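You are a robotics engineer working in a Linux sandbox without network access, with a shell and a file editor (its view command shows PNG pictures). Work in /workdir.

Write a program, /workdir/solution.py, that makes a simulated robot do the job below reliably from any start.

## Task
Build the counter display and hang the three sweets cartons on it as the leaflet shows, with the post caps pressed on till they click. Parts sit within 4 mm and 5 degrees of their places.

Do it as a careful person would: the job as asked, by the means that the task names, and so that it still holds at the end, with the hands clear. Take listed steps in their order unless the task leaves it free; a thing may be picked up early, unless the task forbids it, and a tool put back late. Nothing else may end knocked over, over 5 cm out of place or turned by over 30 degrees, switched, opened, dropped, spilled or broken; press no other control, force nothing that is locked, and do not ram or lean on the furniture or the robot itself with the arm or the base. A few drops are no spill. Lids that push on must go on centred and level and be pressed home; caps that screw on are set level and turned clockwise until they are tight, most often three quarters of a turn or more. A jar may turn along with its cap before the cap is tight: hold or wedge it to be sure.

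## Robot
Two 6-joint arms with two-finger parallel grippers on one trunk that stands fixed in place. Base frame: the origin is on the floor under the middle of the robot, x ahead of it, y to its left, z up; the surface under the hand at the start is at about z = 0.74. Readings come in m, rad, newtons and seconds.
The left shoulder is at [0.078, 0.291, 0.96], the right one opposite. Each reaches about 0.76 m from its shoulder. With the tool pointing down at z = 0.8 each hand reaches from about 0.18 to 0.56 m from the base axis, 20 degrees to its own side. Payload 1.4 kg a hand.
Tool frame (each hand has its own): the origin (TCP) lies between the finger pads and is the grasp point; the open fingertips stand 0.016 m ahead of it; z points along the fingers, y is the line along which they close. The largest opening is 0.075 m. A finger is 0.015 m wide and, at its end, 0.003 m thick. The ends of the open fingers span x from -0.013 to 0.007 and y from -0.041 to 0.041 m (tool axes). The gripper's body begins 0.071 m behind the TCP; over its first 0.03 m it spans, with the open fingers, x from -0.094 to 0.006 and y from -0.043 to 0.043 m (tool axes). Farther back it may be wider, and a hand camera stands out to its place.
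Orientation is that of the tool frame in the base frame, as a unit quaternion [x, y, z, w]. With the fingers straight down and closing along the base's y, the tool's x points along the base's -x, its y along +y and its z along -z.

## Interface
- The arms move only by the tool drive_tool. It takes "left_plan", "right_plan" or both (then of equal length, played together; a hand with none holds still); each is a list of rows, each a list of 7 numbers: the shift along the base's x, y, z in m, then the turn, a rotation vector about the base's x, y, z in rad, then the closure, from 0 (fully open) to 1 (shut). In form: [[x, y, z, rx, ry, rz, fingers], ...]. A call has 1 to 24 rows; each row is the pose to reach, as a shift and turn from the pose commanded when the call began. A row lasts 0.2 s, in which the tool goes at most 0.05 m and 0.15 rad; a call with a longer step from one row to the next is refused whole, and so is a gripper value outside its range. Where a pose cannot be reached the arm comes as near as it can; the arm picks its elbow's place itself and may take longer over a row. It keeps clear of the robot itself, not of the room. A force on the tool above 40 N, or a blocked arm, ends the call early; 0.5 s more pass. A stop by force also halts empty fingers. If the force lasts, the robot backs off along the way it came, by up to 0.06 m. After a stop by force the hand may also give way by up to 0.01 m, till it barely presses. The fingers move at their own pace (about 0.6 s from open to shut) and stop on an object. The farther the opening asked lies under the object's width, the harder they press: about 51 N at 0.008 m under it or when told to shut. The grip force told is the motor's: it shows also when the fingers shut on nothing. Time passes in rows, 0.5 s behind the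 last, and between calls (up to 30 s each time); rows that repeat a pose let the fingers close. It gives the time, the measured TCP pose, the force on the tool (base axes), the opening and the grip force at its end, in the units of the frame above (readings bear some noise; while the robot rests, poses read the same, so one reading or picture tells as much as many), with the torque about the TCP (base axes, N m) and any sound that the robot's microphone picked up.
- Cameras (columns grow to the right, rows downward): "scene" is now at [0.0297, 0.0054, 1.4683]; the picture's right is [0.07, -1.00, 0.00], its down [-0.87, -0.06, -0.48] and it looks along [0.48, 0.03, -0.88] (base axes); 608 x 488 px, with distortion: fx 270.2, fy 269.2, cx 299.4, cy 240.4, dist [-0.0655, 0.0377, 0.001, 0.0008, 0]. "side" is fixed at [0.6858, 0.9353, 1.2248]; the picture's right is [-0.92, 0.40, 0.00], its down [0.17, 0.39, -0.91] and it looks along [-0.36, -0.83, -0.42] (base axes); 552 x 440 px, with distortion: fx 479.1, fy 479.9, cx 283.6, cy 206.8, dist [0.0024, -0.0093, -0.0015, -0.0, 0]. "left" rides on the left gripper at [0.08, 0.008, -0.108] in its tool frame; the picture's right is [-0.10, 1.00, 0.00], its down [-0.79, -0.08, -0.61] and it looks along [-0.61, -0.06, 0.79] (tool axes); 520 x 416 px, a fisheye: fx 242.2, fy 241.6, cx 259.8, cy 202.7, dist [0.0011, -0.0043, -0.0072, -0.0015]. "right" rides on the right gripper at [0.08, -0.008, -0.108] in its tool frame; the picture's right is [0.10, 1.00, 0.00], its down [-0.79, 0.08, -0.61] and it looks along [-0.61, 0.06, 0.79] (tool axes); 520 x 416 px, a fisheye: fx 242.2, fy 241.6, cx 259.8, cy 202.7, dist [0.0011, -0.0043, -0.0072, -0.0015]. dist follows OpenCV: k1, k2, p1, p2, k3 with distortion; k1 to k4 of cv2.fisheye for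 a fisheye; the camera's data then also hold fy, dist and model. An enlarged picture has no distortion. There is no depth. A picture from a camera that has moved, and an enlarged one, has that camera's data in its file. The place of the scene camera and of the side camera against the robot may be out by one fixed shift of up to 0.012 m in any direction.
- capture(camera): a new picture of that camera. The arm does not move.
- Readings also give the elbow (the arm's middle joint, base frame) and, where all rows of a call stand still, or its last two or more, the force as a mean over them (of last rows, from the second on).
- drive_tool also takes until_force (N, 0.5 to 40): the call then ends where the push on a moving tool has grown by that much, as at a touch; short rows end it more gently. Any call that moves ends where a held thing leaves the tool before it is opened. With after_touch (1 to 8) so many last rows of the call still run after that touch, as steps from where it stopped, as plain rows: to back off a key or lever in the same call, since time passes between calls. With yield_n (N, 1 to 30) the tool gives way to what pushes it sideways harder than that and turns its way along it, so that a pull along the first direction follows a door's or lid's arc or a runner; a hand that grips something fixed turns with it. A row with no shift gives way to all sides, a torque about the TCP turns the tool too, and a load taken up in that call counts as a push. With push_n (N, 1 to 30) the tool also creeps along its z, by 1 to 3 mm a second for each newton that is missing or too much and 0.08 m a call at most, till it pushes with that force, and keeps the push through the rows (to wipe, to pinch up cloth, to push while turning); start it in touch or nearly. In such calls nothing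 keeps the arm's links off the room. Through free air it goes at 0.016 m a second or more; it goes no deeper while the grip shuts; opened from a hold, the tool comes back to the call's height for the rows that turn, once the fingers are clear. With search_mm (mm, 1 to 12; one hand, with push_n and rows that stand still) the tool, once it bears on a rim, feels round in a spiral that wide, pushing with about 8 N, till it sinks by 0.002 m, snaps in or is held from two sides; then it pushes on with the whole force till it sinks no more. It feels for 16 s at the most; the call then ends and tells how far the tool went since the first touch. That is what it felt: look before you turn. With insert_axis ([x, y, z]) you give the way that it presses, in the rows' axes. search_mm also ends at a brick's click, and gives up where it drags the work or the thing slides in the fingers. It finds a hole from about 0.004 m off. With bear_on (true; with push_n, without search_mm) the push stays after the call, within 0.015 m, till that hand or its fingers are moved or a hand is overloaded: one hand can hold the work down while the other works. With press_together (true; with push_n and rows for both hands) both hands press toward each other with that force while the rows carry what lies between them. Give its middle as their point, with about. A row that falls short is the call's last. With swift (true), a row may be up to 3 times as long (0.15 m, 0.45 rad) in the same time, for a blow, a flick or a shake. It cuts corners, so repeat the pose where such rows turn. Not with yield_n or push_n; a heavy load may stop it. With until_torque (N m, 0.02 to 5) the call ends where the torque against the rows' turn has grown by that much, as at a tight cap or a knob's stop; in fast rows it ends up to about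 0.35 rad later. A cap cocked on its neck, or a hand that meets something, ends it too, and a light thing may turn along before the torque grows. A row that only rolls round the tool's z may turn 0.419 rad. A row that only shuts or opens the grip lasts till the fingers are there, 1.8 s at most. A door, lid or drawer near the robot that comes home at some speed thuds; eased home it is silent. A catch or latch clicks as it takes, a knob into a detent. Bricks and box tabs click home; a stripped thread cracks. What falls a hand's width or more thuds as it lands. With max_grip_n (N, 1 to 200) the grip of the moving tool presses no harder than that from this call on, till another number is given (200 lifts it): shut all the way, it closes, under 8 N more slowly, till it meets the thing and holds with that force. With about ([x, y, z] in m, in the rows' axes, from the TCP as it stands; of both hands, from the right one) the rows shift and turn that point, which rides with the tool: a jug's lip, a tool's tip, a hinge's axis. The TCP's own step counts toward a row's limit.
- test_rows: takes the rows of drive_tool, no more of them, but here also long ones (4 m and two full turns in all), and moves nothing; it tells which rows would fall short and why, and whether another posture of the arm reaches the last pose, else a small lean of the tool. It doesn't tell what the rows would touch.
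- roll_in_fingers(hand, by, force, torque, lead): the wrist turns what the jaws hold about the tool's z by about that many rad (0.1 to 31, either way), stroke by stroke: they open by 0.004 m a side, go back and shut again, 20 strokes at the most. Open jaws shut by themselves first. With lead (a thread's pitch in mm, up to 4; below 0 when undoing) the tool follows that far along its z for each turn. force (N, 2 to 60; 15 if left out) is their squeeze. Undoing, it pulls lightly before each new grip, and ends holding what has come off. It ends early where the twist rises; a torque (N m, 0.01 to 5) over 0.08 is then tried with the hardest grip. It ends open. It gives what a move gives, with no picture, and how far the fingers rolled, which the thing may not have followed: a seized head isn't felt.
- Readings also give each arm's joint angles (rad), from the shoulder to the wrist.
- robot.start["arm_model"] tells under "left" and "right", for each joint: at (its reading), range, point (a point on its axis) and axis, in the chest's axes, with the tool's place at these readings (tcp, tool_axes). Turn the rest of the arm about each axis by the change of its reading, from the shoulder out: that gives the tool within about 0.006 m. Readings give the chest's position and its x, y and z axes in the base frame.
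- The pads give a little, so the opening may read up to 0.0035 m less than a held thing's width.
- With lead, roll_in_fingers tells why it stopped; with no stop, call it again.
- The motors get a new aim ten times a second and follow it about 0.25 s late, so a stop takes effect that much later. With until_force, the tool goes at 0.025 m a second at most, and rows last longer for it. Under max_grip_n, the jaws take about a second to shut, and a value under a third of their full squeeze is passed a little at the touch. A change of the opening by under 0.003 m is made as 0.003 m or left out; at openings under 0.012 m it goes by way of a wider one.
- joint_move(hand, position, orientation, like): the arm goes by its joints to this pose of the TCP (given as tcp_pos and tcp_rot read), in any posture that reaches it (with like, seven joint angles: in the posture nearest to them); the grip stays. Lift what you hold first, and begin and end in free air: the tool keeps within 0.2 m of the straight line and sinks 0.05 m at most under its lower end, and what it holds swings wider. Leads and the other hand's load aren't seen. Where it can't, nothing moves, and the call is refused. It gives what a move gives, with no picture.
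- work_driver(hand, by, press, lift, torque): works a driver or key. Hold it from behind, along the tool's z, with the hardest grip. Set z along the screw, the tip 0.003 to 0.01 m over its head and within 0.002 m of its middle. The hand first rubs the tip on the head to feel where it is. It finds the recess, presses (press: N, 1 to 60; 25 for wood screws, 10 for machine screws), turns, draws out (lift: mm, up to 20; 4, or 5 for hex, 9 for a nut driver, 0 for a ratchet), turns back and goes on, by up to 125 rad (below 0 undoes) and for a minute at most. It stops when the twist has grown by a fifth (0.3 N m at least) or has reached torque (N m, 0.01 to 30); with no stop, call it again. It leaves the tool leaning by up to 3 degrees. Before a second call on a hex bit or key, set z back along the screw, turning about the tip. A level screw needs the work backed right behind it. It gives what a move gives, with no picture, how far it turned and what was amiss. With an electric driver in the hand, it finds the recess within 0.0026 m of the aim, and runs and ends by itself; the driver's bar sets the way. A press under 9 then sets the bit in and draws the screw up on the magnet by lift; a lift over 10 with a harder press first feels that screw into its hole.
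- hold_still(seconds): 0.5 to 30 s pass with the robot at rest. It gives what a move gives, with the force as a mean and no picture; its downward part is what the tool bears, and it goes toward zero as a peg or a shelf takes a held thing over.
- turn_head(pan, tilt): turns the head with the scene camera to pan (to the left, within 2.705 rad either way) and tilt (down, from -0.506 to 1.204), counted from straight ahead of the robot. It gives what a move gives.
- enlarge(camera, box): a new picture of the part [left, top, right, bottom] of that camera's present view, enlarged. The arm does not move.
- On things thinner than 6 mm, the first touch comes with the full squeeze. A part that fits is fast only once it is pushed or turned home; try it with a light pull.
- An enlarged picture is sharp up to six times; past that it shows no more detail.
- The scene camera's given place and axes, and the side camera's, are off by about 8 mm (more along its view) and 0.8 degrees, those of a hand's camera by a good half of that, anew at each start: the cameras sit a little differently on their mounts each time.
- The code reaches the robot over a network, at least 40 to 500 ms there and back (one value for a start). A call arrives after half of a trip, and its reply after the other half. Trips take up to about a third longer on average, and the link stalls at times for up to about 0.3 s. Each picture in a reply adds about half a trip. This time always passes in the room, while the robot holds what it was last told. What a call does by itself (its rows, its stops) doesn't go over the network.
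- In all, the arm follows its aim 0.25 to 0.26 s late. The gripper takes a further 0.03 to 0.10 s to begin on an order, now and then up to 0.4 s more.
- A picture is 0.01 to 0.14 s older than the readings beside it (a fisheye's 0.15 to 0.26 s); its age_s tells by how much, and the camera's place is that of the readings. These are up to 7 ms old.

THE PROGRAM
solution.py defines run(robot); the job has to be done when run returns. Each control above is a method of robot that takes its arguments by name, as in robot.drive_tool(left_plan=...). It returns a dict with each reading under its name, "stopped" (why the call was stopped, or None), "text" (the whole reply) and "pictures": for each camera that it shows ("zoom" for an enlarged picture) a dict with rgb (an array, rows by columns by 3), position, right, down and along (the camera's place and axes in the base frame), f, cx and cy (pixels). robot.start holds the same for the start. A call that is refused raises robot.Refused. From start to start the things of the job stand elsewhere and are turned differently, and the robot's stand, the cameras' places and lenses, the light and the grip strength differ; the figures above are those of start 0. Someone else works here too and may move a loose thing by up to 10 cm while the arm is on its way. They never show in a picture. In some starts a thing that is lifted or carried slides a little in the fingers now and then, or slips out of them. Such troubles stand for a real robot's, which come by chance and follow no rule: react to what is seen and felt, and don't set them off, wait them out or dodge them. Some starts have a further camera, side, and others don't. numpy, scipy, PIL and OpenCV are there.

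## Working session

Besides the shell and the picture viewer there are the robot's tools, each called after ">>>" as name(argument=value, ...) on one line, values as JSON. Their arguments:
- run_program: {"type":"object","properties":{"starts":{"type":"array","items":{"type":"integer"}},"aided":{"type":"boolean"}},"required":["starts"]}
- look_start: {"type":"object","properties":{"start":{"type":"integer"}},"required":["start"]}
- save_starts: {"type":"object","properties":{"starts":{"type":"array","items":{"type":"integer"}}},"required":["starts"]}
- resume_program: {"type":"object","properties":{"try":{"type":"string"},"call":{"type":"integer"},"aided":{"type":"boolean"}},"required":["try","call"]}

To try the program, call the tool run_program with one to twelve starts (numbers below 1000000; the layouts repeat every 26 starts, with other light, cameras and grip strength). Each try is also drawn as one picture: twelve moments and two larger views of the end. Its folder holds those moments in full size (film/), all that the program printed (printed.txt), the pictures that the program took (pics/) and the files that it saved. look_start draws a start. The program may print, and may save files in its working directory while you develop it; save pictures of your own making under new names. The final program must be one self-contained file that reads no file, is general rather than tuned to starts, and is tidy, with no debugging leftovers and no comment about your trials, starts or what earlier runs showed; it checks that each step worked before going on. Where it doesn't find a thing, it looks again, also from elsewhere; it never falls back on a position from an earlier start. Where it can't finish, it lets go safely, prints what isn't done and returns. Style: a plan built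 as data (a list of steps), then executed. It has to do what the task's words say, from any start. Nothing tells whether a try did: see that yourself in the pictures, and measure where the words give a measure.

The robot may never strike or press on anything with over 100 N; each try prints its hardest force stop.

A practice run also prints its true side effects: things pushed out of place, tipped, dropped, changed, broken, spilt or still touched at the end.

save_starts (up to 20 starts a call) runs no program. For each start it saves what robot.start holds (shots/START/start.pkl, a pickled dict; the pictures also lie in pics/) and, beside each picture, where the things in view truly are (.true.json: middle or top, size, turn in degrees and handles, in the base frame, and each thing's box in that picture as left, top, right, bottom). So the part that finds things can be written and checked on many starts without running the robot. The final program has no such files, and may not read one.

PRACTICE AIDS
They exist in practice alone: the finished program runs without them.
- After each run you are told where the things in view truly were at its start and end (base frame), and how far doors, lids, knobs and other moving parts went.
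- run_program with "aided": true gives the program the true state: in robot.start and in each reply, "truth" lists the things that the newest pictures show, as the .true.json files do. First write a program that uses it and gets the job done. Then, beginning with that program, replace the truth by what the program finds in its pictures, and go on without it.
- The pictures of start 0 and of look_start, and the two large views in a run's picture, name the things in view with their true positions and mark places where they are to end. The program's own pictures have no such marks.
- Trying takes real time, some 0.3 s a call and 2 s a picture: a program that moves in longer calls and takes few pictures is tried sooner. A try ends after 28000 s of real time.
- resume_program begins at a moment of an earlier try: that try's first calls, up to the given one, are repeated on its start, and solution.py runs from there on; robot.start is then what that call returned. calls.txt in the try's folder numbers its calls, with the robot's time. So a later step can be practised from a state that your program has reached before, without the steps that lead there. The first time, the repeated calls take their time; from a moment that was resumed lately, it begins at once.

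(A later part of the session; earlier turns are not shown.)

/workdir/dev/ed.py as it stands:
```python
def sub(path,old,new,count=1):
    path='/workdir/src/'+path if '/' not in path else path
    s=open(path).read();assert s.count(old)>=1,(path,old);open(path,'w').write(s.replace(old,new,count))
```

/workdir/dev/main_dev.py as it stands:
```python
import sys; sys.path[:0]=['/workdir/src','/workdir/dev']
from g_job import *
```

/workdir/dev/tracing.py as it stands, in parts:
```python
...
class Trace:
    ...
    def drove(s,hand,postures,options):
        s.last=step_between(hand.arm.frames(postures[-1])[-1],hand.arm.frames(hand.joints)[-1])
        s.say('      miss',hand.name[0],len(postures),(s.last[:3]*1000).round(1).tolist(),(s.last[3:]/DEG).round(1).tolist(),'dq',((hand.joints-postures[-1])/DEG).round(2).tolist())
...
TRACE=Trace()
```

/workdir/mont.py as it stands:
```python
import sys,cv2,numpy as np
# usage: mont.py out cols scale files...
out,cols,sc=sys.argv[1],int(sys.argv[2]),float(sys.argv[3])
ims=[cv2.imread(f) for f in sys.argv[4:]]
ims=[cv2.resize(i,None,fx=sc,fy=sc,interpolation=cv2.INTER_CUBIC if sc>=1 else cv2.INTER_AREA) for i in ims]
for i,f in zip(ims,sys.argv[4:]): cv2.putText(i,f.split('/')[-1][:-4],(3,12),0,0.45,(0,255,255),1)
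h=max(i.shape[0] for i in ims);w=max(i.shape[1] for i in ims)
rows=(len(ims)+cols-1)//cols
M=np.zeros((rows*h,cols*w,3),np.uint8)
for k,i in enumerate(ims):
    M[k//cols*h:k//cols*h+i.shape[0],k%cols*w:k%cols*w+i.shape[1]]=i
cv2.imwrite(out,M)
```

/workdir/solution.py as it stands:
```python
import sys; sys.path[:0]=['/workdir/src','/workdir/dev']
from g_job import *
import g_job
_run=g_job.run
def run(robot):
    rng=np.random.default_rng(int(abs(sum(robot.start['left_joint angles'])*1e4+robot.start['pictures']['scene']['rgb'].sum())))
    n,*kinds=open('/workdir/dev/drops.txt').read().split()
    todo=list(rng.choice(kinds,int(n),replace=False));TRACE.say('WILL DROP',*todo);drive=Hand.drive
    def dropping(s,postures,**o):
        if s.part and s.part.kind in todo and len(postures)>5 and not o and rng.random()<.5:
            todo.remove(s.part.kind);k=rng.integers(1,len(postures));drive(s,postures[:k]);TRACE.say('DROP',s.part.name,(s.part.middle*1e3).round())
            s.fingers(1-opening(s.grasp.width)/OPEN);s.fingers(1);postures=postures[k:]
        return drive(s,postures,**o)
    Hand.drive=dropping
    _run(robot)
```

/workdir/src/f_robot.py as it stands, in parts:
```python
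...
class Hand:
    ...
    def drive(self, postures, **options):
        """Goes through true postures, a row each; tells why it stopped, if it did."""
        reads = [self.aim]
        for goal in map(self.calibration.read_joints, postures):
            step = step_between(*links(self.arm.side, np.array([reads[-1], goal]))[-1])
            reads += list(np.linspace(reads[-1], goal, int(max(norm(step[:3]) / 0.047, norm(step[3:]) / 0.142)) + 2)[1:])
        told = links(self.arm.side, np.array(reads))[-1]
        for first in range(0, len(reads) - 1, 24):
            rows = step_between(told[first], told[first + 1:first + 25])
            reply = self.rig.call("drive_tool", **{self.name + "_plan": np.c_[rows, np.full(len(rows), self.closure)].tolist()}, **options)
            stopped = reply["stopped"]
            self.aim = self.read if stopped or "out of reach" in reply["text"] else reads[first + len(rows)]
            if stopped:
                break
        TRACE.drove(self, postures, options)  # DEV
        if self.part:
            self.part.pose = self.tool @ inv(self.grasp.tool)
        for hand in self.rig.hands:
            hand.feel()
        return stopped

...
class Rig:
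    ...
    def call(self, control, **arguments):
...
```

```bash
cd /workdir; cat src/e_finding.py
```

```text
from d_vision import *  # DEV


# ---------------------------------------------------------------- finding loose things

# How much a pixel has a colour, from its log ratios red/green and blue/green and its log brightness, all against the mat's.
# The foot has the hue of the blue parts, so their brightness is taken against the foot's.
COLOURS = {
    "red": lambda r, b, light: ramp(r, 0.65, 0.85) * ramp(b, -0.75, -0.55),
    "pink": lambda r, b, light: ramp(r, 0.22, 0.34) * ramp(r, 1.1, 0.85) * ramp(b, -0.08, 0.02),
    "yellow": lambda r, b, light: ramp(-b, 0.45, 0.6) * ramp(-b / r.clip(0.1), 2.05, 2.45),
    "blue": lambda r, b, light: ramp(b - r, 0.1, 0.2) * ramp(light, 0.2, 0.4),
    "black": lambda r, b, light: np.max([ramp(light, -0.3, -0.7) * ramp(np.abs(r), 0.25, 0.15) * ramp(b, -0.3, -0.15),
                                         ramp(light, -1, -1.3) * ramp(r, 0.65, 0.5),
                                         0.5 * ramp(b, 0.015, 0.035) * ramp(np.abs(r - 0.04), 0.06, 0.04)], axis=0),
    "white": lambda r, b, light: ramp(light, 0.05, 0.2) * ramp(np.hypot(r, b), 0.2, 0.1),
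}
VIVID = ("red", "yellow", "pink")
DULL = [SHAPES[kind] for kind in ("foot", "post", "plain", "notched")]


def on_foot(P, margin=0.0):
    return (np.abs(P[..., :2]) < FOOT.corners[:, :2].max(0) + margin).all(-1)


def colour_tells(part, P):
    """Whether a part at P stands out by its colour. Bare metal mirrors what is round it, and the foot is black."""
    return part.colour in COLOURS and not (part.colour == "black" and on_foot(P, -0.01))


def find_foot(pic):
    """The kit's rough pose, from the one dark rectangle of the foot's size that has lighter mat all round."""
    x, y = np.meshgrid(np.arange(150, 850, 5), np.arange(-550, 550, 5), indexing="ij")
    uv = pic.project(apply(inv(pic.told), np.stack([x, y, np.full_like(x, MAT_Z + 5)], -1) * MM)).astype(np.float32)
    light = np.log(cv2.remap(pic.smooth, uv, None, cv2.INTER_LINEAR, borderMode=cv2.BORDER_REPLICATE)[..., 1])
    found = []
    for yaw in range(-20, 21, 4):
        u, v = rot(Z, -yaw * DEG)[:2, :2] @ np.mgrid[-150:151:5, -210:211:5].reshape(2, -1)
        beyond = np.maximum(np.abs(u) - 65, np.abs(v) - 150).reshape(61, 85)
        inner, outer = (-20 < beyond) & (beyond < 0), (0 < beyond) & (beyond < 20)
        contrast = cv2.filter2D(light, -1, outer / outer.sum() - inner / inner.sum())
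        found.append((contrast.max(), x.flat[contrast.argmax()], y.flat[contrast.argmax()], yaw))
    _, x, y, yaw = max(found)
    return at(x, y, MAT_Z) @ turn(Z, yaw)


def sharp_slopes(picture):
    """How the colours change across and down a picture, without the soft slopes of shadows."""
    fine = picture - cv2.GaussianBlur(picture, (0, 0), 3)
    return [cv2.Sobel(fine, -1, *order) / 4 for order in ((1, 0), (0, 1))]


class View:
    """A picture with its camera's true pose, the arms' bodies at that time, and its colours against the mat's."""

    def __init__(self, pic, camera, arms, mat):
        self.pic, self.camera, self.eye, self.arms = pic, camera, camera[:3, 3], arms
        level = np.log(cv2.GaussianBlur(pic.rgb.astype(np.float32), (0, 0), 0.9) * 100 / mat + 3) - np.log(103)
        self.colours = level[..., 0] - level[..., 1], level[..., 2] - level[..., 1], level[..., 1].copy()

    def mask(self, colour):
        red, blue, light = self.colours
        if colour == "blue":
            P = np.mgrid[-55:56:10, -140:141:10, 10:11].reshape(3, -1).T * MM
            P = P[self.clear(P, [])]
            light = light - (np.percentile(self.sample(light, P), 35) if len(P) > 30 else -1)
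        return COLOURS[colour](red, blue, light).astype(np.float32)

    def sample(self, image, P):
        u, v = self.pic.project(apply(inv(self.camera), P)).round().clip(0, self.pic.size - 1).astype(int).T
        return image[v, u]

    def clear(self, P, bodies):
        """Which points are in the picture with nothing before them."""
        return self.pic.shows(apply(inv(self.camera), P)) & ~hidden(P, self.eye, planes_of(bodies + self.arms))

    def ground(self, uv, z):
        rays = self.pic.rays(uv) @ self.camera[:3, :3].T
        return self.eye + rays * (z - self.eye[2]) / np.minimum(rays[:, 2:], -0.05)

    def floor(self, uv, foot=True):
        """Where the rays of pixels come just above the mat, or above the foot if that counts as floor."""
        high = self.ground(uv, 0.014)
        return np.where(foot & on_foot(high, -3 * MM)[:, None], high, self.ground(uv, 0.003))

    def covered(self, P, bodies, margin=1.5 * MM):
        return hidden(P, self.eye, planes_of(bodies), -margin) | hidden(P, self.eye, planes_of(self.arms), -8 * MM)

    def gloom(self):
        """Which pixels lie in dark areas that are too broad for a cap, such as the robot's trunk or the ground."""
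        def distance(inside):
            return cv2.distanceTransform(inside.astype(np.uint8), cv2.DIST_L2, 5) * pixel

        uv = (np.mgrid[:24, :24].T.reshape(-1, 2) + 0.5) * self.pic.size / 24
        pixel = cv2.resize(self.grain(self.ground(uv, 0)).reshape(24, 24).astype(np.float32) / 2, self.pic.size.tolist())
        return distance(distance(self.mask("black") > 0.6) < 21 * MM) < 23 * MM

    def plain(self, uv, bodies):
        """Which pixels look at floor on or by the mat where no known body, nor the mat's border, makes edges."""
        P, low, high = self.floor(uv), *np.array([MAT_X, MAT_Y]).T * MM
        beyond = np.maximum(low - P[:, :2], P[:, :2] - high).max(1)
        plain = (beyond < 0.06) & (np.abs(beyond + 4 * MM) > 12 * MM) & self.pic.shows(apply(inv(self.camera), P))
        plain[plain] = ~self.covered(P[plain], bodies, 3 * MM)
        return plain

    def grain(self, P):
        """The width of two pixels at these points."""
        return 2 * norm(P - self.eye, axis=1) / self.pic.focal[0]

    def colour_spots(self, part, bodies):
        """The patches of the part's colour that no known body explains: how well their size fits, and their middles."""
        mask = ((self.mask(part.colour) > 0.6) & ~(self.gloom if part.colour == "black" else np.False_))[::2, ::2]
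        if not mask.any():
            return []
        P = self.floor(np.argwhere(mask)[:, ::-1] * 2, part.colour != "black")
        rim = 5 * MM if part.colour == "black" else 0       # leaves out the strips of shadow
        low, high = np.array([TABLE_X, TABLE_Y]).T * MM
        keep = ((P[:, :2] > low) & (P[:, :2] < high)).all(1) & self.pic.shows(apply(inv(self.camera), P))
        keep &= cv2.distanceTransform(mask.astype(np.uint8), cv2.DIST_L2, 3)[mask] * self.grain(P) > rim
        keep[keep] = ~self.covered(P[keep], bodies)
        mask[mask] = keep
        _, _, stats, middles = cv2.connectedComponentsWithStats(cv2.morphologyEx(mask.astype(np.uint8), cv2.MORPH_OPEN, np.ones((2, 2))))
        if len(middles) < 2:
            return []
        size = np.sort(np.ptp(part.shape.corners, axis=0))
        P = self.ground(2 * middles[1:], size[0] / 2)
        share = stats[1:, 4] * self.grain(P) ** 2 / np.prod(size[1:] - 1.5 * rim)
        return [(min(s, 1 / s), p) for s, p in zip(share, P) if 0.12 < s < 5]

    def edge_spots(self, part, bodies):
        """The clusters of crossing edges that no known body explains: how well their amount fits, and their middles."""
        across, down = (slope.mean(2) for slope in sharp_slopes(self.pic.smooth))
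        edges = cv2.Canny(np.int16(100 * across), np.int16(100 * down), 20, 40, L2gradient=True) > 0
        if edges.any():
            edges[edges] = self.plain(np.argwhere(edges)[:, ::-1], bodies)
        if not edges.any():
            return []
        P, heading, found = self.floor(np.argwhere(edges)[:, ::-1]), np.exp(2j * np.arctan2(down, across)[edges]), []
        length, centres = self.grain(P).clip(0, 3 * MM) / 2, P[::max(8, len(P) // 1000)]

        def near(centre):
            return (norm(P - centre, axis=1) < 0.9 * part.shape.radius) * length

        share = np.array([w.sum() - abs(w @ heading) for w in map(near, centres)]) / part.shape.radius / 3
        for k in np.argsort(-share)[:(share > 0.15).sum()]:
            middle = np.average(P, 0, near(centres[k]))
            if not colour_tells(part, middle) and all(norm(middle - other) > part.shape.radius for _, other in found):
                found.append((np.tanh(share[k]), middle))
        return found

    def aimed(self, middle, radius, n):
        """A small straight view of a place: the projection into it, its points at that distance, and their pixels."""
        along = unit(middle - self.eye)
        right = unit(np.cross(self.camera[:3, 1], along))
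        frame, distance = pose(self.eye, np.array([right, np.cross(along, right), along]).T), norm(middle - self.eye)
        focal = n / 2 * distance / radius
        v, u = (np.mgrid[:n, :n].reshape(2, -1) - (n - 1) / 2) / focal
        P = apply(frame, np.c_[u, v, np.ones(n * n)] * distance)
        uv = self.pic.project(apply(inv(self.camera), P)).astype(np.float32).reshape(n, n, 2)
        return np.array([[focal, 0, (n - 1) / 2], [0, focal, (n - 1) / 2], [0, 0, 1]]) @ inv(frame)[:3], P, uv

    def patch(self, part, middle, bodies):
        """The projection into a small view of a place, and how each pixel's colour speaks for the part being there."""
        n = 56 if part.shape.radius < 0.1 else 96
        projection, P, uv = self.aimed(middle, 1.7 * part.shape.radius, n)
        vote = 2 * cv2.remap(self.mask(part.colour), uv, None, cv2.INTER_LINEAR).ravel() - 1
        floor = self.floor(uv, part.colour != "black")
        front = np.where(P[:, 2:] > floor[:, 2:], P, floor)
        alike = self.covered(floor, [body for body in bodies if part.colour not in VIVID or body[0] not in DULL])
        if part.colour == "black":
            alike |= self.sample(self.gloom, P)
        valid = self.pic.shows(apply(inv(self.camera), P)) & ~self.covered(front, bodies) & ~((vote > -0.4) & alike)
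        return projection, (vote * valid).reshape(n, n)


def mat_colour(pic, camera, bodies):
    P = np.stack(np.meshgrid(np.linspace(*MAT_X, 14)[1:-1], np.linspace(*MAT_Y, 30)[1:-1], 1), -1).reshape(-1, 3) * MM
    P = P[pic.shows(apply(inv(camera), P)) & ~hidden(P, camera[:3, 3], planes_of(bodies))]
    u, v = pic.project(apply(inv(camera), P)).round().astype(int).T
    return np.median(pic.rgb[v, u], axis=0) if len(P) >= 15 else None


@functools.cache
def stable_turns(shape):
    """The turns that lay a shape on each face that it can rest on."""
    hull, turns, done = ConvexHull(shape.corners), [], []
    middle = shape.points.mean(0)
    for plane in hull.equations:
        foot = middle - (plane @ np.append(middle, 1)) * plane[:3]
        if (hull.equations @ np.append(foot, 1)).max() < 1e-6 and all(plane[:3] @ d < 0.999 for d in done):
            done.append(plane[:3])
            turns.append(Rotation.align_vectors([-Z], [plane[:3]])[0].as_matrix())
    return np.array(turns)


def outlines(shape, M, size):
    """Masks of the shape as each of the projections M draws it."""
    masks = np.zeros((len(M), *size), np.uint8)
    for hull in shape.hulls:
        corners = np.swapaxes(M[..., :3] @ hull.T + M[..., 3:], 1, 2)
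        for mask, uv in zip(masks, np.ascontiguousarray(16 * corners[..., :2] / corners[..., 2:], np.int32)):
            cv2.fillConvexPoly(mask, cv2.convexHull(uv), 1, cv2.LINE_8, 4)
    return masks


def unrest(shape, xy, R, level):
    """How much higher, as a share of its size, a shape lies when turned by R than when level: it would fall back."""
    return apply(dropped(shape, xy, R) - dropped(shape, xy, level), shape.centre)[:, 2].clip(0) / shape.radius


class ColourMap:
    """The patches of a part's colour round a spot, in several views."""

    def __init__(self, shape, middle, patches):
        self.shape, self.middle, self.patches = shape, middle, patches

    def votes(self, T):
        """For each pose, how much of the colour its outline takes in, less what it covers wrongly."""
        total = sum((outlines(self.shape, projection @ T, vote.shape) * vote).sum((1, 2)) for projection, vote in self.patches)
        return total / (1 + sum(vote.clip(0).sum() for _, vote in self.patches))

    def vote(self, T):
        return self.votes(T[None])[0]

    def poses(self):
        """The resting poses whose outlines fit best, a few for each face, with their votes."""
        shape, rng, found = self.shape, np.random.default_rng(4), []
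        for face in stable_turns(shape):
            x = np.r_[self.middle[:2], 0, 0, 0] + rng.normal(size=(120, 5)) * [0.3 * shape.radius, 0.3 * shape.radius, 10, 0, 0]
            for k, spread in enumerate((1, 0.7, 0.45, 0.3, 0.2, 0)):
                level = rot(Z, x[:, 2]) @ face
                R = Rotation.from_rotvec(x[:, 3:] @ np.eye(2, 3)).as_matrix() @ level
                T = dropped(shape, x[:, :2], R)
                votes = self.votes(T) - 0.12 * norm(x[:, 3:], axis=1) - unrest(shape, x[:, :2], R, level)
                order = np.argsort(-votes)
                if k == 2 and found and votes.max() < max(v for v, _ in found) - 0.25:
                    break
                best = order[np.unique((x[order, 2] % (2 * np.pi) // (np.pi / 4)).astype(int), return_index=True)[1]]
                best = best[np.argsort(-votes[best])][:(8, 6, 4, 4, 4, 4)[k]]
                result = list(zip(votes[best], T[best]))
                noise = rng.normal(size=(60, 5)) * [0.15 * shape.radius, 0.15 * shape.radius, 0.3, 0.3, 0.3] * spread
                noise[::2, 3:] = 0
                x = np.vstack([x[best], np.resize(x[best], (60, 5)) + noise])
            found += result
        return sorted(found, key=lambda f: -f[0])


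class EdgeMap:
    """The unexplained edges round a spot in one view, for twelve headings."""
    SIZE, SHIFT = 160, 28

    def __init__(self, shape, middle, view, bodies):
        self.shape, self.middle, self.view, self.planes = shape, middle, view, planes_of(bodies)
        self.projection, _, uv = view.aimed(middle, 2.4 * shape.radius, self.SIZE)
        across, down = sharp_slopes(cv2.remap(view.pic.smooth, uv, None, cv2.INTER_LINEAR, borderMode=cv2.BORDER_REPLICATE))
        steps = [norm(down * np.cos(a) - across * np.sin(a), axis=2) for a in np.arange(12) * np.pi / 12]
        steps = [(step - 1.5 * steps[k - 6] - 0.08).clip(0) for k, step in enumerate(steps)]
        support = np.array([cv2.blur(cv2.dilate(step / (step + 0.25), np.ones((3, 3))), (3, 3)) for step in steps])
        support = np.where(view.plain(uv.reshape(-1, 2), bodies).reshape(uv.shape[:2]), support, support.clip(0, 0.25))
        self.shifted = sliding_window_view(np.pad(support, [(0, 0)] + [(self.SHIFT,) * 2] * 2), (2 * self.SHIFT + 1,) * 2, (1, 2))

    def pixels(self, T, points):
        seen = apply(self.projection @ T, points)
        return seen[..., :2] / seen[..., 2:]

    def votes(self, T):
        """How much of the shape's edges is borne out at pose T, and at each shift from there. Edges all one way count less."""
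        _, centres, halves = edge_pieces(self.view.pic, self.view.camera, [self.shape], T[None])
        uv = self.pixels(T, centres)
        along = (self.pixels(T, centres + halves) - uv) @ [1, 1j]
        support = self.shifted[((np.angle(along) * 12 / np.pi).round().astype(int) % 12, *uv.round().clip(0, self.SIZE - 1).astype(int).T[::-1])]
        total, *bias = np.tensordot(np.abs(along) * [np.ones(len(uv)), np.cos(2 * np.angle(along)), np.sin(2 * np.angle(along))], support, 1)
        return (total - 0.4 * np.hypot(*bias)) / (0.85 * np.abs(along).sum() + 20)

    def vote(self, T):
        return self.votes(T)[self.SHIFT, self.SHIFT]

    def poses(self):
        """The resting poses whose edges fit best, with their votes."""
        shape, eye, found = self.shape, self.view.eye, []
        R = (rot(Z, np.arange(0, 360, 8) * DEG)[:, None] @ stable_turns(shape)).reshape(-1, 3, 3)
        for T in dropped(shape, np.tile(self.middle[:2], (len(R), 1)), R):
            votes = self.votes(T)
            if votes.max() > 0.2:
                uv = self.pixels(T, shape.centre) + np.unravel_index(votes.argmax(), votes.shape)[::-1] - self.SHIFT
                ray = np.linalg.solve(self.projection[:, :3], [*uv, 1])
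                for _ in range(2):
                    T = dropped(shape, (eye + ray * (apply(T, shape.centre) - eye)[2] / ray[2])[None, :2], T[:3, :3])[0]
                found += [(votes.max(), T)] * int(gap(shape, T[None], self.planes)[0] > -4 * MM)
        return sorted(found, key=lambda f: -f[0])


def fit_part(part, T, views, bodies, spread):
    """Fits the part's edges, starting from pose T, with this spread in the kit's axes. Gives the pose and its match."""
    bodies = bodies + views[-1].arms
    shapes, poses = [part.shape] + [shape.bare() for shape, _ in bodies], [place for _, place in bodies]
    centre = pose(apply(T, part.shape.centre))

    def place(x):
        return [v.camera for v in views], np.array([centre @ twist(x) @ inv(centre) @ T] + poses)

    fit = fit_edges([v.pic for v in views], shapes, place, np.diag(spread**2), slack=0.0005)
    return place(fit.x)[1][0], fit.quality(0)


def levelled(shape, R):
    """The turn nearest to R in which the shape rests on a face."""
    downs = -stable_turns(shape)[:, 2] @ R.T
    return Rotation.align_vectors([-Z], [downs[downs[:, 2].argmin()]])[0].as_matrix() @ R


def best_views(views, middle, merit):
    """Up to three views of a spot from different places, those with most merit and detail."""
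    views = [v for v in views if v.pic.shows(apply(inv(v.camera), middle[None]))[0]]
    views.sort(key=lambda v: -merit(v) * np.sqrt(v.pic.focal[0] / norm(v.eye - middle)))
    return [v for k, v in enumerate(views) if all(norm(v.eye - other.eye) > 0.03 for other in views[:k])][:3]


def confirm(part, T, views, bodies):
    """How well the pictures agree with the part being at about pose T (nan if they don't show it), and its pose there."""
    P = apply(T, part.shape.points)
    shown = {v: v.clear(P, bodies) for v in views}
    views = best_views([v for v in views if shown[v].mean() > 0.25], P.mean(0), lambda v: shown[v].sum())
    if not views:
        return np.nan, T
    T, match = fit_part(part, T, views, bodies, sigmas(2.5, 2))
    tint = 1
    if part.colour in VIVID:
        tint = np.concatenate([v.sample(v.mask(part.colour), apply(T, part.shape.points[shown[v]])) for v in views]).mean()
    DEBUG.append((1, match, tint, 0, T, views))  # DEV
    return (match - 0.15) * ramp(tint, 0, 0.4), T


def hollowness(T, views, bodies):
    """How strongly the views show a cap's mouth where pose T has it: inside, it is dark, and much darker than its rim."""
    x, y = np.mgrid[-11.7:12:0.78, -13.7:14:0.783].reshape(2, -1)
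    outer, inner = np.maximum(np.abs(x), np.abs(y) - 2), np.minimum(np.abs(x), np.abs(y) - 2)
    P, found = apply(T, np.c_[x, y, 0 * x] * MM), []
    for view in best_views(views, T[:3, 3], lambda view: view.clear(P, bodies).mean() ** 4):
        facing, clear = -T[:3, 2] @ unit(view.eye - T[:3, 3]), view.clear(P, bodies)
        if facing > 0.25 and clear.mean() > 0.8 and view.grain(P)[0] < 1.4 * MM:
            light = view.sample(view.colours[2], P)
            rim, dark = np.percentile(light[clear & (outer > 10.6) & (inner < 9.5)], 30), np.percentile(light[clear & (outer < 9.5)], 15)
            found.append(np.clip(rim - 2 * dark - 2.7, -0.5 if facing > 0.9 else -1, 1))
    return sum(found)


def slot_shift(T, views, bodies):
    """The shift by whole slots with which a post lies farther along than pose T has it. Its edges hardly tell."""
    most = 4
    heights = FIRST_SLOT + SLOT_PITCH * np.arange(-most, SLOTS + most)
    seen = np.zeros(len(heights))
    for view in views:
        eye = apply(inv(T), view.eye)
        P = apply(T, np.array([(10 * np.sign(eye[0]), y, z) for z in heights for y in (-6.5, 0, 6.5)]) * MM)
        left, slot, right = view.sample(view.colours[2], P).reshape(-1, 3).T
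        face, facing = np.minimum(left, right), abs(eye[0]) / norm(P[1::3] - view.eye, axis=1)
        clear = view.clear(P, bodies).reshape(-1, 3).all(1) & (view.grain(P[1::3]) < 6 * MM * facing)
        dark = clear & (face - slot > 0.35) & (np.abs(left - right) < 0.4)
        if dark.sum() > 1:
            seen += np.where(dark, 1, -1 * (clear & (face - slot < 0.08) & (face > np.median(face[dark]) - 1.3)))
    shifts = np.arange(-most, most + 1)
    return at(z=SLOT_PITCH * shifts[(sliding_window_view(seen, SLOTS).sum(1) - 0.2 * np.abs(shifts)).argmax()])


def identify(part, middle, views, bodies):
    """How well the pictures agree with the part lying at a spot, and its pose there."""
    shape, by_colour, starts = part.shape, colour_tells(part, middle), []
    patch = functools.cache(lambda view: view.patch(part, middle, bodies))
    cloud = middle + np.mgrid[-2:3, -2:3, 0:2].reshape(3, -1).T * shape.radius / 3
    views = best_views(views, middle, lambda view: patch(view)[1].clip(0).sum() if by_colour else view.clear(cloud, bodies).sum() ** 2)
    if not views:
        return 0, None
    clues = ColourMap(shape, middle, [patch(view) for view in views]) if by_colour else EdgeMap(shape, middle, views[0], bodies)
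    poses = clues.poses()
    for vote, T in poses:
        if vote > max(0.2, poses[0][0] - 0.3) and len(starts) < 10 and not any(same_pose(part, T, other, 0.006, 0.4) for other in starts):
            starts.append(T)

    def judge(T, loose):
        T, match = fit_part(part, T, views, bodies, sigmas(2, 6) if loose else sigmas((3, 3, 0.5), (0.7, 0.7, 6)))
        vote = clues.vote(T)
        level = levelled(shape, T[:3, :3])
        wobble = unrest(shape, apply(T, shape.centre)[None, :2], T[:3, :3], level)[0]
        tilted = norm(level[2] - T[2, :3]) * shape.radius > 2.5 * MM
        same_face = part.pose is not None and max((T @ same)[2, :3] @ part.pose[2, :3] for same in SAME[part.kind]) > 0.8
        odds = ((0.9 if tilted else 0.75) if loose else 1) * (1.25 if same_face else 1) * max(1 - 2 * wobble, 0.5)
        DEBUG.append((odds * match * np.sqrt(max(vote, 0)), match, vote, (wobble, 0.9 if loose else 1), T, views))  # DEV
        return odds * match**2 * np.sqrt(max(vote, 0)), match * vote, T

    starts += [] if part.pose is None else [part.pose]
    flat = [judge(dropped(shape, apply(T, shape.centre)[None, :2], levelled(shape, T[:3, :3]))[0], False) for T in starts]
    tilted = sorted((judge(T, True) for T in starts), key=lambda f: -f[0])
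    again = [T for *_, T in tilted[:2]]
    if part.kind == "post":
        again += [T @ turn(Z, 90) for T in again]
    _, score, T = max([(0, 0, None), *flat, *tilted, *(judge(T, True) for T in again)], key=lambda f: f[0])
    return score, T @ slot_shift(T, views, bodies) if score and part.kind == "post" else T


DEBUG = []  # DEV


def search(part, views, bodies):
    """How well the pictures agree with the likeliest pose of a part that may lie anywhere, and that pose."""
    spots = [s for v in views for s in v.colour_spots(part, bodies)] if part.colour in COLOURS else []
    spots += [s for v in views for s in v.edge_spots(part, bodies)] if part.colour in ("metal", "black") else []
    spots.sort(key=lambda s: -s[0])
    spots = [p for k, (_, p) in enumerate(spots) if all(norm(p - q) > 0.6 * part.shape.radius for _, q in spots[:k])]
    best = (0, None)
    for middle in spots[:8]:
        score, T = identify(part, middle, views, bodies)
        best = max(best, (score * 0.7 ** sum(norm(middle - spot) < part.shape.radius for spot in part.missed), T), key=lambda f: f[0])
        if best[0] > 0.3:
            break
    return best
```

```bash
cd /workdir; PYTHONPATH=dev python3 - <<'E'
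from ed import sub
sub('src/f_robot.py','''        TRACE.drove(self, postures, options)  # DEV
''','''        TRACE.drove(self, postures, options)  # DEV
        if "left the tool" in str(stopped):
            self.shown = False
            self.rig.call("hold_still", seconds=1)
''')
E
dev/tr.sh 025_start260 408 448 230 | grep -v miss | cut -c1-230; ls runs/025_start260 runs/025_start260/film; cat dev/t26.py dev/st.py
```

```text
[408 734] leg sign 2.6 left at [0.0,-35.0,42.0] z [0.0,0.71,-0.71] w6 -> grooves sign [25.0,0.0,200.0]
[412 745] look087 l m0.61/289 cam[-0.3 0.3 -1.2 0.1 -0.1 -0.1] | sign q0.66 d[-0.2 0.8 0.0 -0.3 -0.1 0.1] ERR[-0.2,0.8,0.0] yaw0 tilt 0/0
[413 749] drive left 6 {'until_force': 12} F [0.1,0.4,0.2] w 0.0196 0.0 
[416 753] drive left 1 {'max_grip_n': 50.0} F [0.0,-0.9,0.3] w 0.0053 51.1 
[417 755] DROP sign [-121. 318. 81.]
[420 759] TROUBLE the sign slipped out of the left hand 
[421 762] drive left 5 {'until_force': 8} F [-0.4,-0.3,-0.2] w 0.0 37.6 
[431 767] found sign [-98.0,281.0,27.0] ERR[-3.1,-34.6,13.2] yaw-1 tilt 155/118 v0.00 m0.38(t1) v0.05 m0.26(t2) v0.36 m0.55(t155)
[432 767] leg sign 8.0 left at [0.0,-59.0,28.0] z [0.0,0.0,1.0] w6 -> air [-165.0,-150.0,242.0]
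[436 779] look089 l m0.55/265 cam[-0.9 -0.1 0.9 -0.1 0.1 -0.1]
[436 779] found sign [-97.0,317.0,11.0] ERR[-1.5,1.4,-2.6] yaw0 tilt 71/118 v0.59 m0.44(t71) v0.59 m0.44(t70) v0.41 m0.42(t84)
[436 779] leg sign None
[436 779] TROUBLE no way to bring the sign there 
[438 786] leg sign 7.1 left at [12.0,76.0,27.0] z [-0.99,0.04,-0.14] w53 -> grooves sign [25.0,0.0,214.0]
[442 789] look091 l m0.66/480 cam[-0.3 0.3 1.3 -0.1 0.0 -0.2]
[442 789] found sign [-95.0,317.0,13.0] ERR[0.4,0.8,-0.5] yaw-0 tilt 62/118 v0.57 m0.67(t62) v0.58 m0.67(t62) v0.62 m0.60(t62)
[442 789] leg sign None
[442 789] TROUBLE no way to bring the sign there 
[444 797] TROUBLE there is no way to get at the sign 
[445 797] TROUBLE there is no way to get at the sign 
[446 797] TROUBLE there is no way to get at the sign 
[447 797] TROUBLE there is no way to get at the sign 
[448 797] TROUBLE there is no way to get at the sign 
runs/025_start260:
calls.txt
film
film.png
looks
pics
printed.txt
replies.pkl
solution.py
state_0.pkl
state_1.pkl
state_2.pkl
state_3.pkl
state_4.pkl
state_5.pkl
state_6.pkl
state_7.pkl
trace.txt

runs/025_start260/film:
00_0s.png
01_51s.png
02_96s.png
03_157s.png
04_223s.png
05_321s.png
06_414s.png
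07_572s.png
08_658s.png
09_774s.png
10_802s.png
11_815s.png
from capflip import *
d=load('/workdir/runs/024_start209/looks/029.pkl');w,V=setup(d);w.rng=np.random.default_rng(0);w.seed=0;w.failures=[];w.grasps={'post':all_grasps('post')}
p=[p for p in w.parts if p.kind=='post' and p.seat is None][0];p.pose=d['found'][0]
for extra in (0,40):
    tool=at(z=extra)@inv(p.pose)@d['tool'];g=Grasps(tool,np.array(.024),np.array(50.),np.array(0.),np.array(1),np.array(.01))
    print(tool[:3].round(3),'self gap',hand_gap(tool[None],opening(g.width),p.shape.planes))
    t=time.time();leg=w.riddance(p,g);print(leg and (leg.seat.name,leg.seat.pose[:3]),time.time()-t)
import sys,pickle,time;sys.path[:0]=['/workdir/src','/workdir/dev']
from g_job import *
np.set_printoptions(precision=3,suppress=True,linewidth=160)
def state(run,k):
    job=pickle.load(open('/workdir/runs/%s/state_%s.pkl'%(run,k),'rb'))[0]
    if not hasattr(job.world,'failures'): job.world.failures=[]
    job.world.seed=getattr(job.world,'seed',0)
    return job
import glob,json
def replies(run):
    with open('/workdir/runs/%s/replies.pkl'%run,'rb') as f:
        while True:
            try: yield pickle.load(f)
            except EOFError: return
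def pics(run,lo,hi):
    """{call: (camera, Picture)}"""
    want={n:p for n,c,a,r,p in replies(run) if p and lo<=n<=hi};out={}
    files=[(f,json.load(open(f))) for f in sorted(glob.glob('/workdir/runs/%s/pics/*.json'%run)) if 'true' not in f]
    for n,p in want.items():
        (cam,d),=p.items()
        m=[f for f,j in files if f.endswith(cam+'.json') and abs(j['f']-d['f'])<.2 and abs(j['cx']-d['cx'])<.2 and np.allclose(j['position'],d['position'],atol=2e-4) and abs(j['age_s']-d['age_s'])<.002]
        if m: out[n]=cam,Picture(dict(d,rgb=cv2.imread(m[0][:-4]+'png')[...,::-1].copy()))
    return out
```

```bash
cd /workdir; python3 mont.py /tmp/a.png 3 0.8 runs/025_start260/film/11_* runs/025_start261/film/11_* runs/025_start265/film/11_* runs/025_start267/film/11_* runs/025_start273/film/11_* 2>&1 | tail -1; cat src/b_shapes.py | sed -n 60,244p
```

```text
        points = points[np.argsort(points[:, np.ptp(points, axis=0).argmax()])]
        half = GROUP * max(1, round(len(points) / GROUP / 2))
        return Shape._groups(points[:half]) + Shape._groups(points[half:])


def loop(P):
    return [(P[i - 1], P[i]) for i in range(len(P))]


def prism(A, B):
    return loop(A) + loop(B) + list(zip(A, B)), [list(A) + list(B)]


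def rect(x, y, z):
    return [(x[0], y[0], z), (x[1], y[0], z), (x[1], y[1], z), (x[0], y[1], z)]


def box(x, y, z):
    return prism(rect(x, y, z[0]), rect(x, y, z[1]))


def plate(x, outline):
    return prism(*[[(face, y, z) for y, z in outline] for face in x])


def rounded(edges, radius):
    """The outlines of rods along these edges, which lie to either side as seen from the camera."""
    return [(a, b, s * radius) for a, b in edges for s in (1, -1)]


def span(half, middle=0):
    return middle - half, middle + half


def lines(piece):
    return piece[0], []


def solid(piece):
    return [], piece[1]


def planes_of(bodies):
    """The solids of (shape, pose) pairs as planes in the outer frame."""
    return np.concatenate([np.zeros((0, FACES, 4))] + [shape.planes @ inv(T) for shape, T in bodies])


def gap(shape, T, planes):
    """For each of the poses T, how far the shape stays from the solids; at most FAR."""
    out = np.full(len(T), FAR)
    if not len(planes) or not len(T):
        return out
    if len(T) > 2 * BATCH:
        return np.concatenate([gap(shape, some, planes) for some in np.array_split(T, len(T) // BATCH)])
    planes, T = planes.astype(np.float32), T.astype(np.float32)
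    centres = T @ np.append(shape.centre, 1).astype(np.float32)
    s, i = np.nonzero((np.swapaxes(planes, 0, 1) @ centres.T).max(0) < FAR + shape.radius + shape.pad)
    local = planes[s] @ T[i]
    g, k = np.nonzero((shape.middles @ local.transpose(1, 2, 0)).max(0) < FAR / 2 + shape.spreads[:, None] + shape.pad)
    distances = np.ascontiguousarray(np.swapaxes(local[k] @ shape.groups[g], 0, 1))
    np.minimum.at(out, i[k], distances.max(0).min(1) - shape.pad)
    return out


def hidden(P, eye, planes, skin=0.0004):
    """Which points have a solid between them and the eye."""
    if len(P) > 2 * BATCH:
        return np.concatenate([hidden(some, eye, planes, skin) for some in np.array_split(P, len(P) // BATCH)])
    at_eye = planes @ np.append(eye, 1)
    outside = at_eye.max(1) + 2 * min(skin, 0) > 0
    planes, at_eye = planes[outside], at_eye[outside]
    height = (planes[..., :3] @ P.T + planes[..., 3:] + skin).astype(np.float32)
    rise = at_eye[..., None].astype(np.float32) + skin - height
    t = -height / np.where(np.abs(rise) < 1e-9, 1e-9, rise)
    return (np.where(rise < 0, t, 0).max(1).clip(0) < np.where(rise >= 0, t, 1).min(1).clip(None, 1)).any(0)


# ---------------------------------------------------------------- the robot's shape

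OPEN = 0.075
HAND_SIGHT = np.array([-0.61, 0, 0.79])


def finger(s, z, x, thick, **kw):
    return Shape(solid(prism(*[rect((x[i], 7), (0, s * thick[i]), z[i]) for i in (0, 1)])), **kw)


FINGERS = {s: [finger(s, (16, -15), (-5, -34), (3, 10), spacing=3.5),
               finger(s, (-15, -62), (-34, -100), (10, 29), spacing=9, pad=0.5)] for s in (1, -1)}
PALM = Shape(solid(box((-94, 7), span(43), (-85, -62))), solid(box((-90, -12), span(31), (-190, -85))),
             solid(box((-15, 75), span(14), (-131, -117))), solid(box((71, 105), span(23), (-140, -104))), spacing=12, pad=3)
LIMBS = [Shape(solid(box(*size)), spacing=28, pad=8) for size in (
    (span(45, 10), span(48), (-110, 40)), (span(42), span(46), (-40, 305)),
    ((-10, 250), span(38), (18, 98)), ((-35, 100), span(38), (-108, 38)))]


def hand_bodies(T, width):
    """The hand's shapes with their poses, for tool poses T and openings."""
    shift = np.asarray(width)[..., None] * Y / 2
    return [(PALM, T)] + [(shape, T @ pose(s * shift)) for s in (1, -1) for shape in FINGERS[s]]


TRUNK = Shape(solid(box((-80, 138), span(455), (795, 848))), solid(box((-65, 15), span(40), (848, 1400))),
              solid(box((-70, 70), span(70), (1400, 1520))))
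# The arms refuse to come nearer to the trunk than this, going by their own readings.
GUARD = Shape(solid(prism(*[[(x, y, z) for x, z in ((-100, 775), (148, 775), (160, 787), (160, 858), (148, 870), (-100, 870))]
                            for y in span(478)])), solid(box((-65, 40), span(65), (848, 1400))), spacing=2000)


# ---------------------------------------------------------------- the kit

TABLE_Z, MAT_Z = -9, 749
POST_X, POST_Y, POST_TOP = 25, 120, 260
FIRST_SLOT, SLOT_PITCH, SLOTS = 45, 20, 9
NOTCHES = (70, 0, -70)
HOLDERS = ((95, -230), (95, -320))
RACK_Y, RACKS = 315, {"sign": -120, "plain": -30, "notched": 60}
RAIL_Y, RAIL_TOP = (-220, -290, -360), 50
MAT_X, MAT_Y = (-210, 150), span(450)

TABLE_X, TABLE_Y = (-255, 470), (-630, 560)
MAT = Shape(box(MAT_X, MAT_Y, (TABLE_Z + 0.5, 0)), spacing=1000)
STANDS = Shape(*[box(span(21.5, x), span(23.5, y), (0, 30)) for x, y in HOLDERS],
               *[box((x + s * 4, x + s * 11.7), span(70, RACK_Y), (0, 17.5)) for x in RACKS.values() for s in (-1, 1)],
               box(span(3), span(95, RAIL_Y[1]), (0, RAIL_TOP)), spacing=1000)
FOOT = Shape(box(span(64.7), span(149.8), (2.3, 9.8)),
             *[box(span(13.8, POST_X), span(15.8, s * POST_Y), (9.8, 45)) for s in (-1, 1)], spacing=1000)
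TABLE = Shape(solid(box((-250, 600), (-600, 1500), (-60, TABLE_Z))), spacing=2000)
ROOM = Shape(solid(prism(rect((165, 420), (40, 520), TABLE_Z), rect((260, 420), (40, 520), 270))),
             solid(box((170, 500), (480, 1200), (TABLE_Z, 150))), solid(box((-40, 170), (540, 1200), (TABLE_Z, 10))),
             solid(box((480, 600), span(1500), (-100, 1500))), spacing=2000)


def slots():
    return [(loop([(x, -2.5, z - 5.5), (x, 2.5, z - 5.5), (x, 2.5, z + 5.5), (x, -2.5, z + 5.5)]), [])
            for x in (-10.1, 10.1) for z in FIRST_SLOT + SLOT_PITCH * np.arange(SLOTS)]


def notched_board():
    top = [(-114, 85)]
    for y in sorted(NOTCHES):
        top += [(y - 12.5, 85), (y - 10.5, 81), (y - 10.5, 77), (y + 10.5, 77), (y + 10.5, 81), (y + 12.5, 85)]
    top.append((114, 85))
    teeth = [solid(plate(span(3), t)) for t in ([(-114, 77)] + top[:4], top[4:10], top[10:16], top[16:] + [(114, 77)])]
    return Shape(lines(plate(span(3), [(-114, 0)] + top + [(114, 0)])), solid(box(span(3), span(114), (0, 77))), *teeth)


def carton():
    tab = [(-26, 65), (-26, 89), (-19, 96), (19, 96), (26, 89), (26, 65)]
    hole = [(-12, 71), (-12, 80), (0, 88), (12, 80), (12, 71)]
    frame = ([(-26, 65), (-26, 71), (26, 71), (26, 65)], [(-26, 88), (-26, 89), (-19, 96), (19, 96), (26, 89), (26, 88)],
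             *[[(s * 26, 71), (s * 26, 88), (s * 12, 88), (s * 12, 71)] for s in (1, -1)])
    return Shape(box(span(17), span(26), (0, 50)), prism(rect(span(17), span(26), 50), rect(span(1.5), span(26), 65.5)),
                 lines(plate(span(1.5), tab)), lines(plate(span(1.5), hole)), *[solid(plate(span(1.5), f)) for f in frame])


def hook():
    def rod(a, b):
        ring = [2 * np.array([0, np.cos(t), np.sin(t)]) for t in np.arange(4) * np.pi / 2]
        return rounded([(a, b)], 2), [[end + r for end in (a, b) for r in ring]]

    root, knee, tip = np.array([[-6.7, 0, -30], [-52.8, 0, -30], [-59.4, 0, -24.8]])
    end = tip + 2.05 * rot(unit(tip - knee), np.arange(8) * np.pi / 4) @ Y
    return Shape(box((-6.7, -3.7), span(10), (-40, 0)), box(span(6.7), span(10), (0, 4)), box((3.7, 6.7), span(10), (-17, 0)),
                 rod(root, knee), rod(knee, tip), (loop(end), []), spacing=5)


def cap():
    crown = rounded(loop(rect(span(10.2), span(12.2), 13)), 2)
    mouth = loop(rect(span(10.3), span(12.3), 0))
    return Shape(box(span(12.35), span(14.35), (0, 8)), (crown + mouth, []), solid(box(span(12.5), span(14.5), (8, 13.2))),
                 solid(prism(rect(span(12.5), span(14.5), 13.2), rect(span(10.6), span(12.6), 15.2))), spacing=6)


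SHAPES = {
    "foot": FOOT,
    "post": Shape(box((-10, -3.4), span(12), (0, 250)), box((3.4, 10), span(12), (0, 250)),
                  solid(box(span(4), span(5), (0, 250))), *slots()),
    "plain": Shape(box(span(3), span(114), (0, 70))),
    "notched": notched_board(),
    "sign": Shape(box(span(3), span(114), (0, 50))),
    "hook": hook(),
    "cap": cap(),
    "carton": carton(),
}
```

View /tmp/a.png

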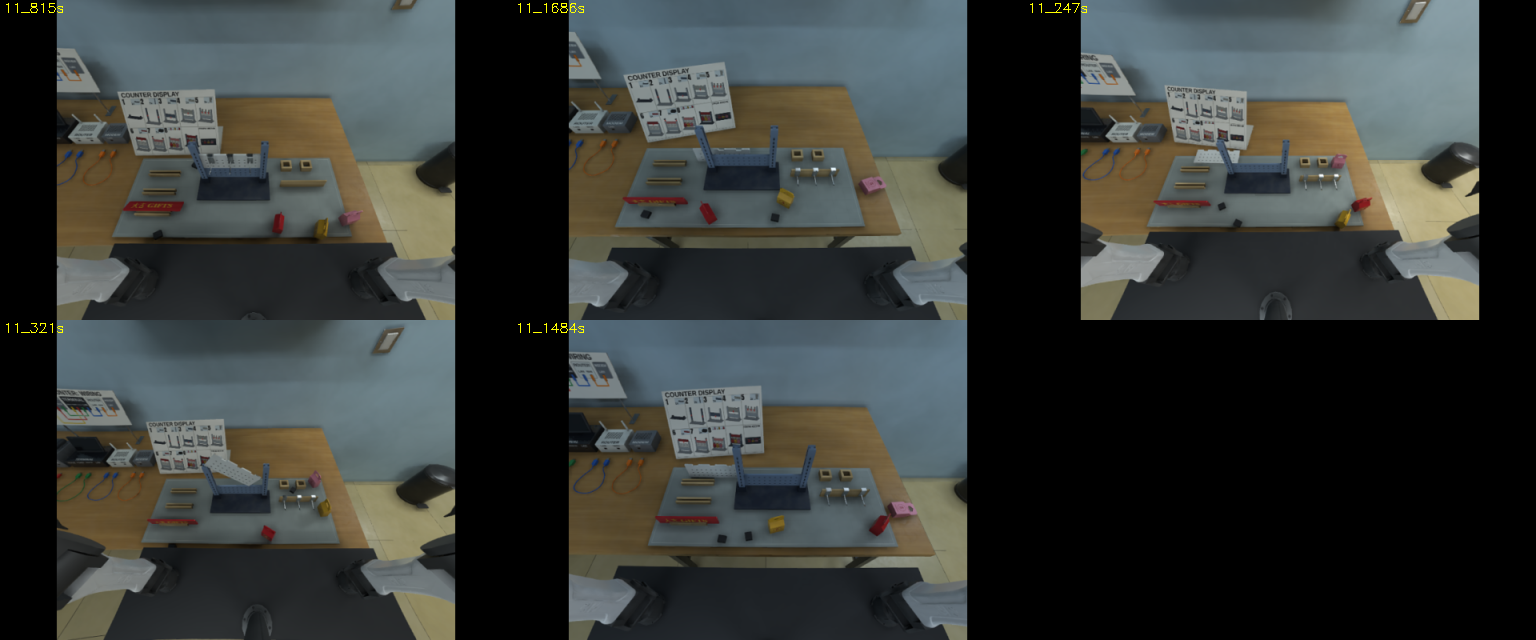

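```bash
cd /workdir; for d in runs/0{14,15,16,17,18,19,20,21,22,23,24,25}_*; do [ -f $d/trace.txt ] || continue; s=$(awk '/DROP [a-z]/ && !/WILL/{f=1} /leg /{l=$0; sub(/.*leg /,"",l); split(l,a," "); g=0} /max_grip_n/{g=NR; t0=$2; sub(/\/.*/,"",t0)} /slipped out/{t=$2; sub(/\/.*/,"",t); if(!f) printf " %s(%ds)", $5, t-t0; f=0} /seek in hand/{printf " s"}' $d/trace.txt); echo "${d##*/} $(tail -1 $d/trace.txt | cut -d' ' -f1) $s"; done | cut -c1-150
```

```text
014_start39 [384  plain(37s)
014_start47 [243 
015_start39 [529 
015_start47 [520 
015_start54 [453 
015_start66 [542  plain(1s)
017_start106 [808 
017_start107 [551  plain(4s) s cap(9s)
017_start118 [932 
017_start121 [881 
017_start123 [344 
017_start125 [501 
018_start106 [650 
019_start132 [916 
019_start133 [524 
019_start137 [738 
019_start144 [322  hook(7s)
019_start147 [503 
019_start149 [757  hook(5s)
020_start162 [552  s
020_start163 [665 
020_start173 [494  s
022_start1000 [485 
022_start158 [513 
022_start164 [588  hook(4s) s s cap(14s)
022_start177 [484 
024_start208 [416  s s s s s
024_start209 [99 
024_start211 [475 
024_start214 [555 
024_start215 [695 
024_start217 [503 
024_start221 [500 
024_start222 [488  s
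024_start224 [644  s post(186s)
024_start225 [498 
024_start227 [27 
024_start233 [11 
025_start260 [448  hook(2s)
025_start261 [533 
025_start262 [570 
025_start265 [170 
025_start267 [201 
025_start269 [805  plain(1s) cap(7s) red(10s)
025_start273 [469 
025_start275 [613  s pink(12s)
```

```bash
cd /workdir; cp dev/main_dev.py solution.py
```

```text
(no output)
```

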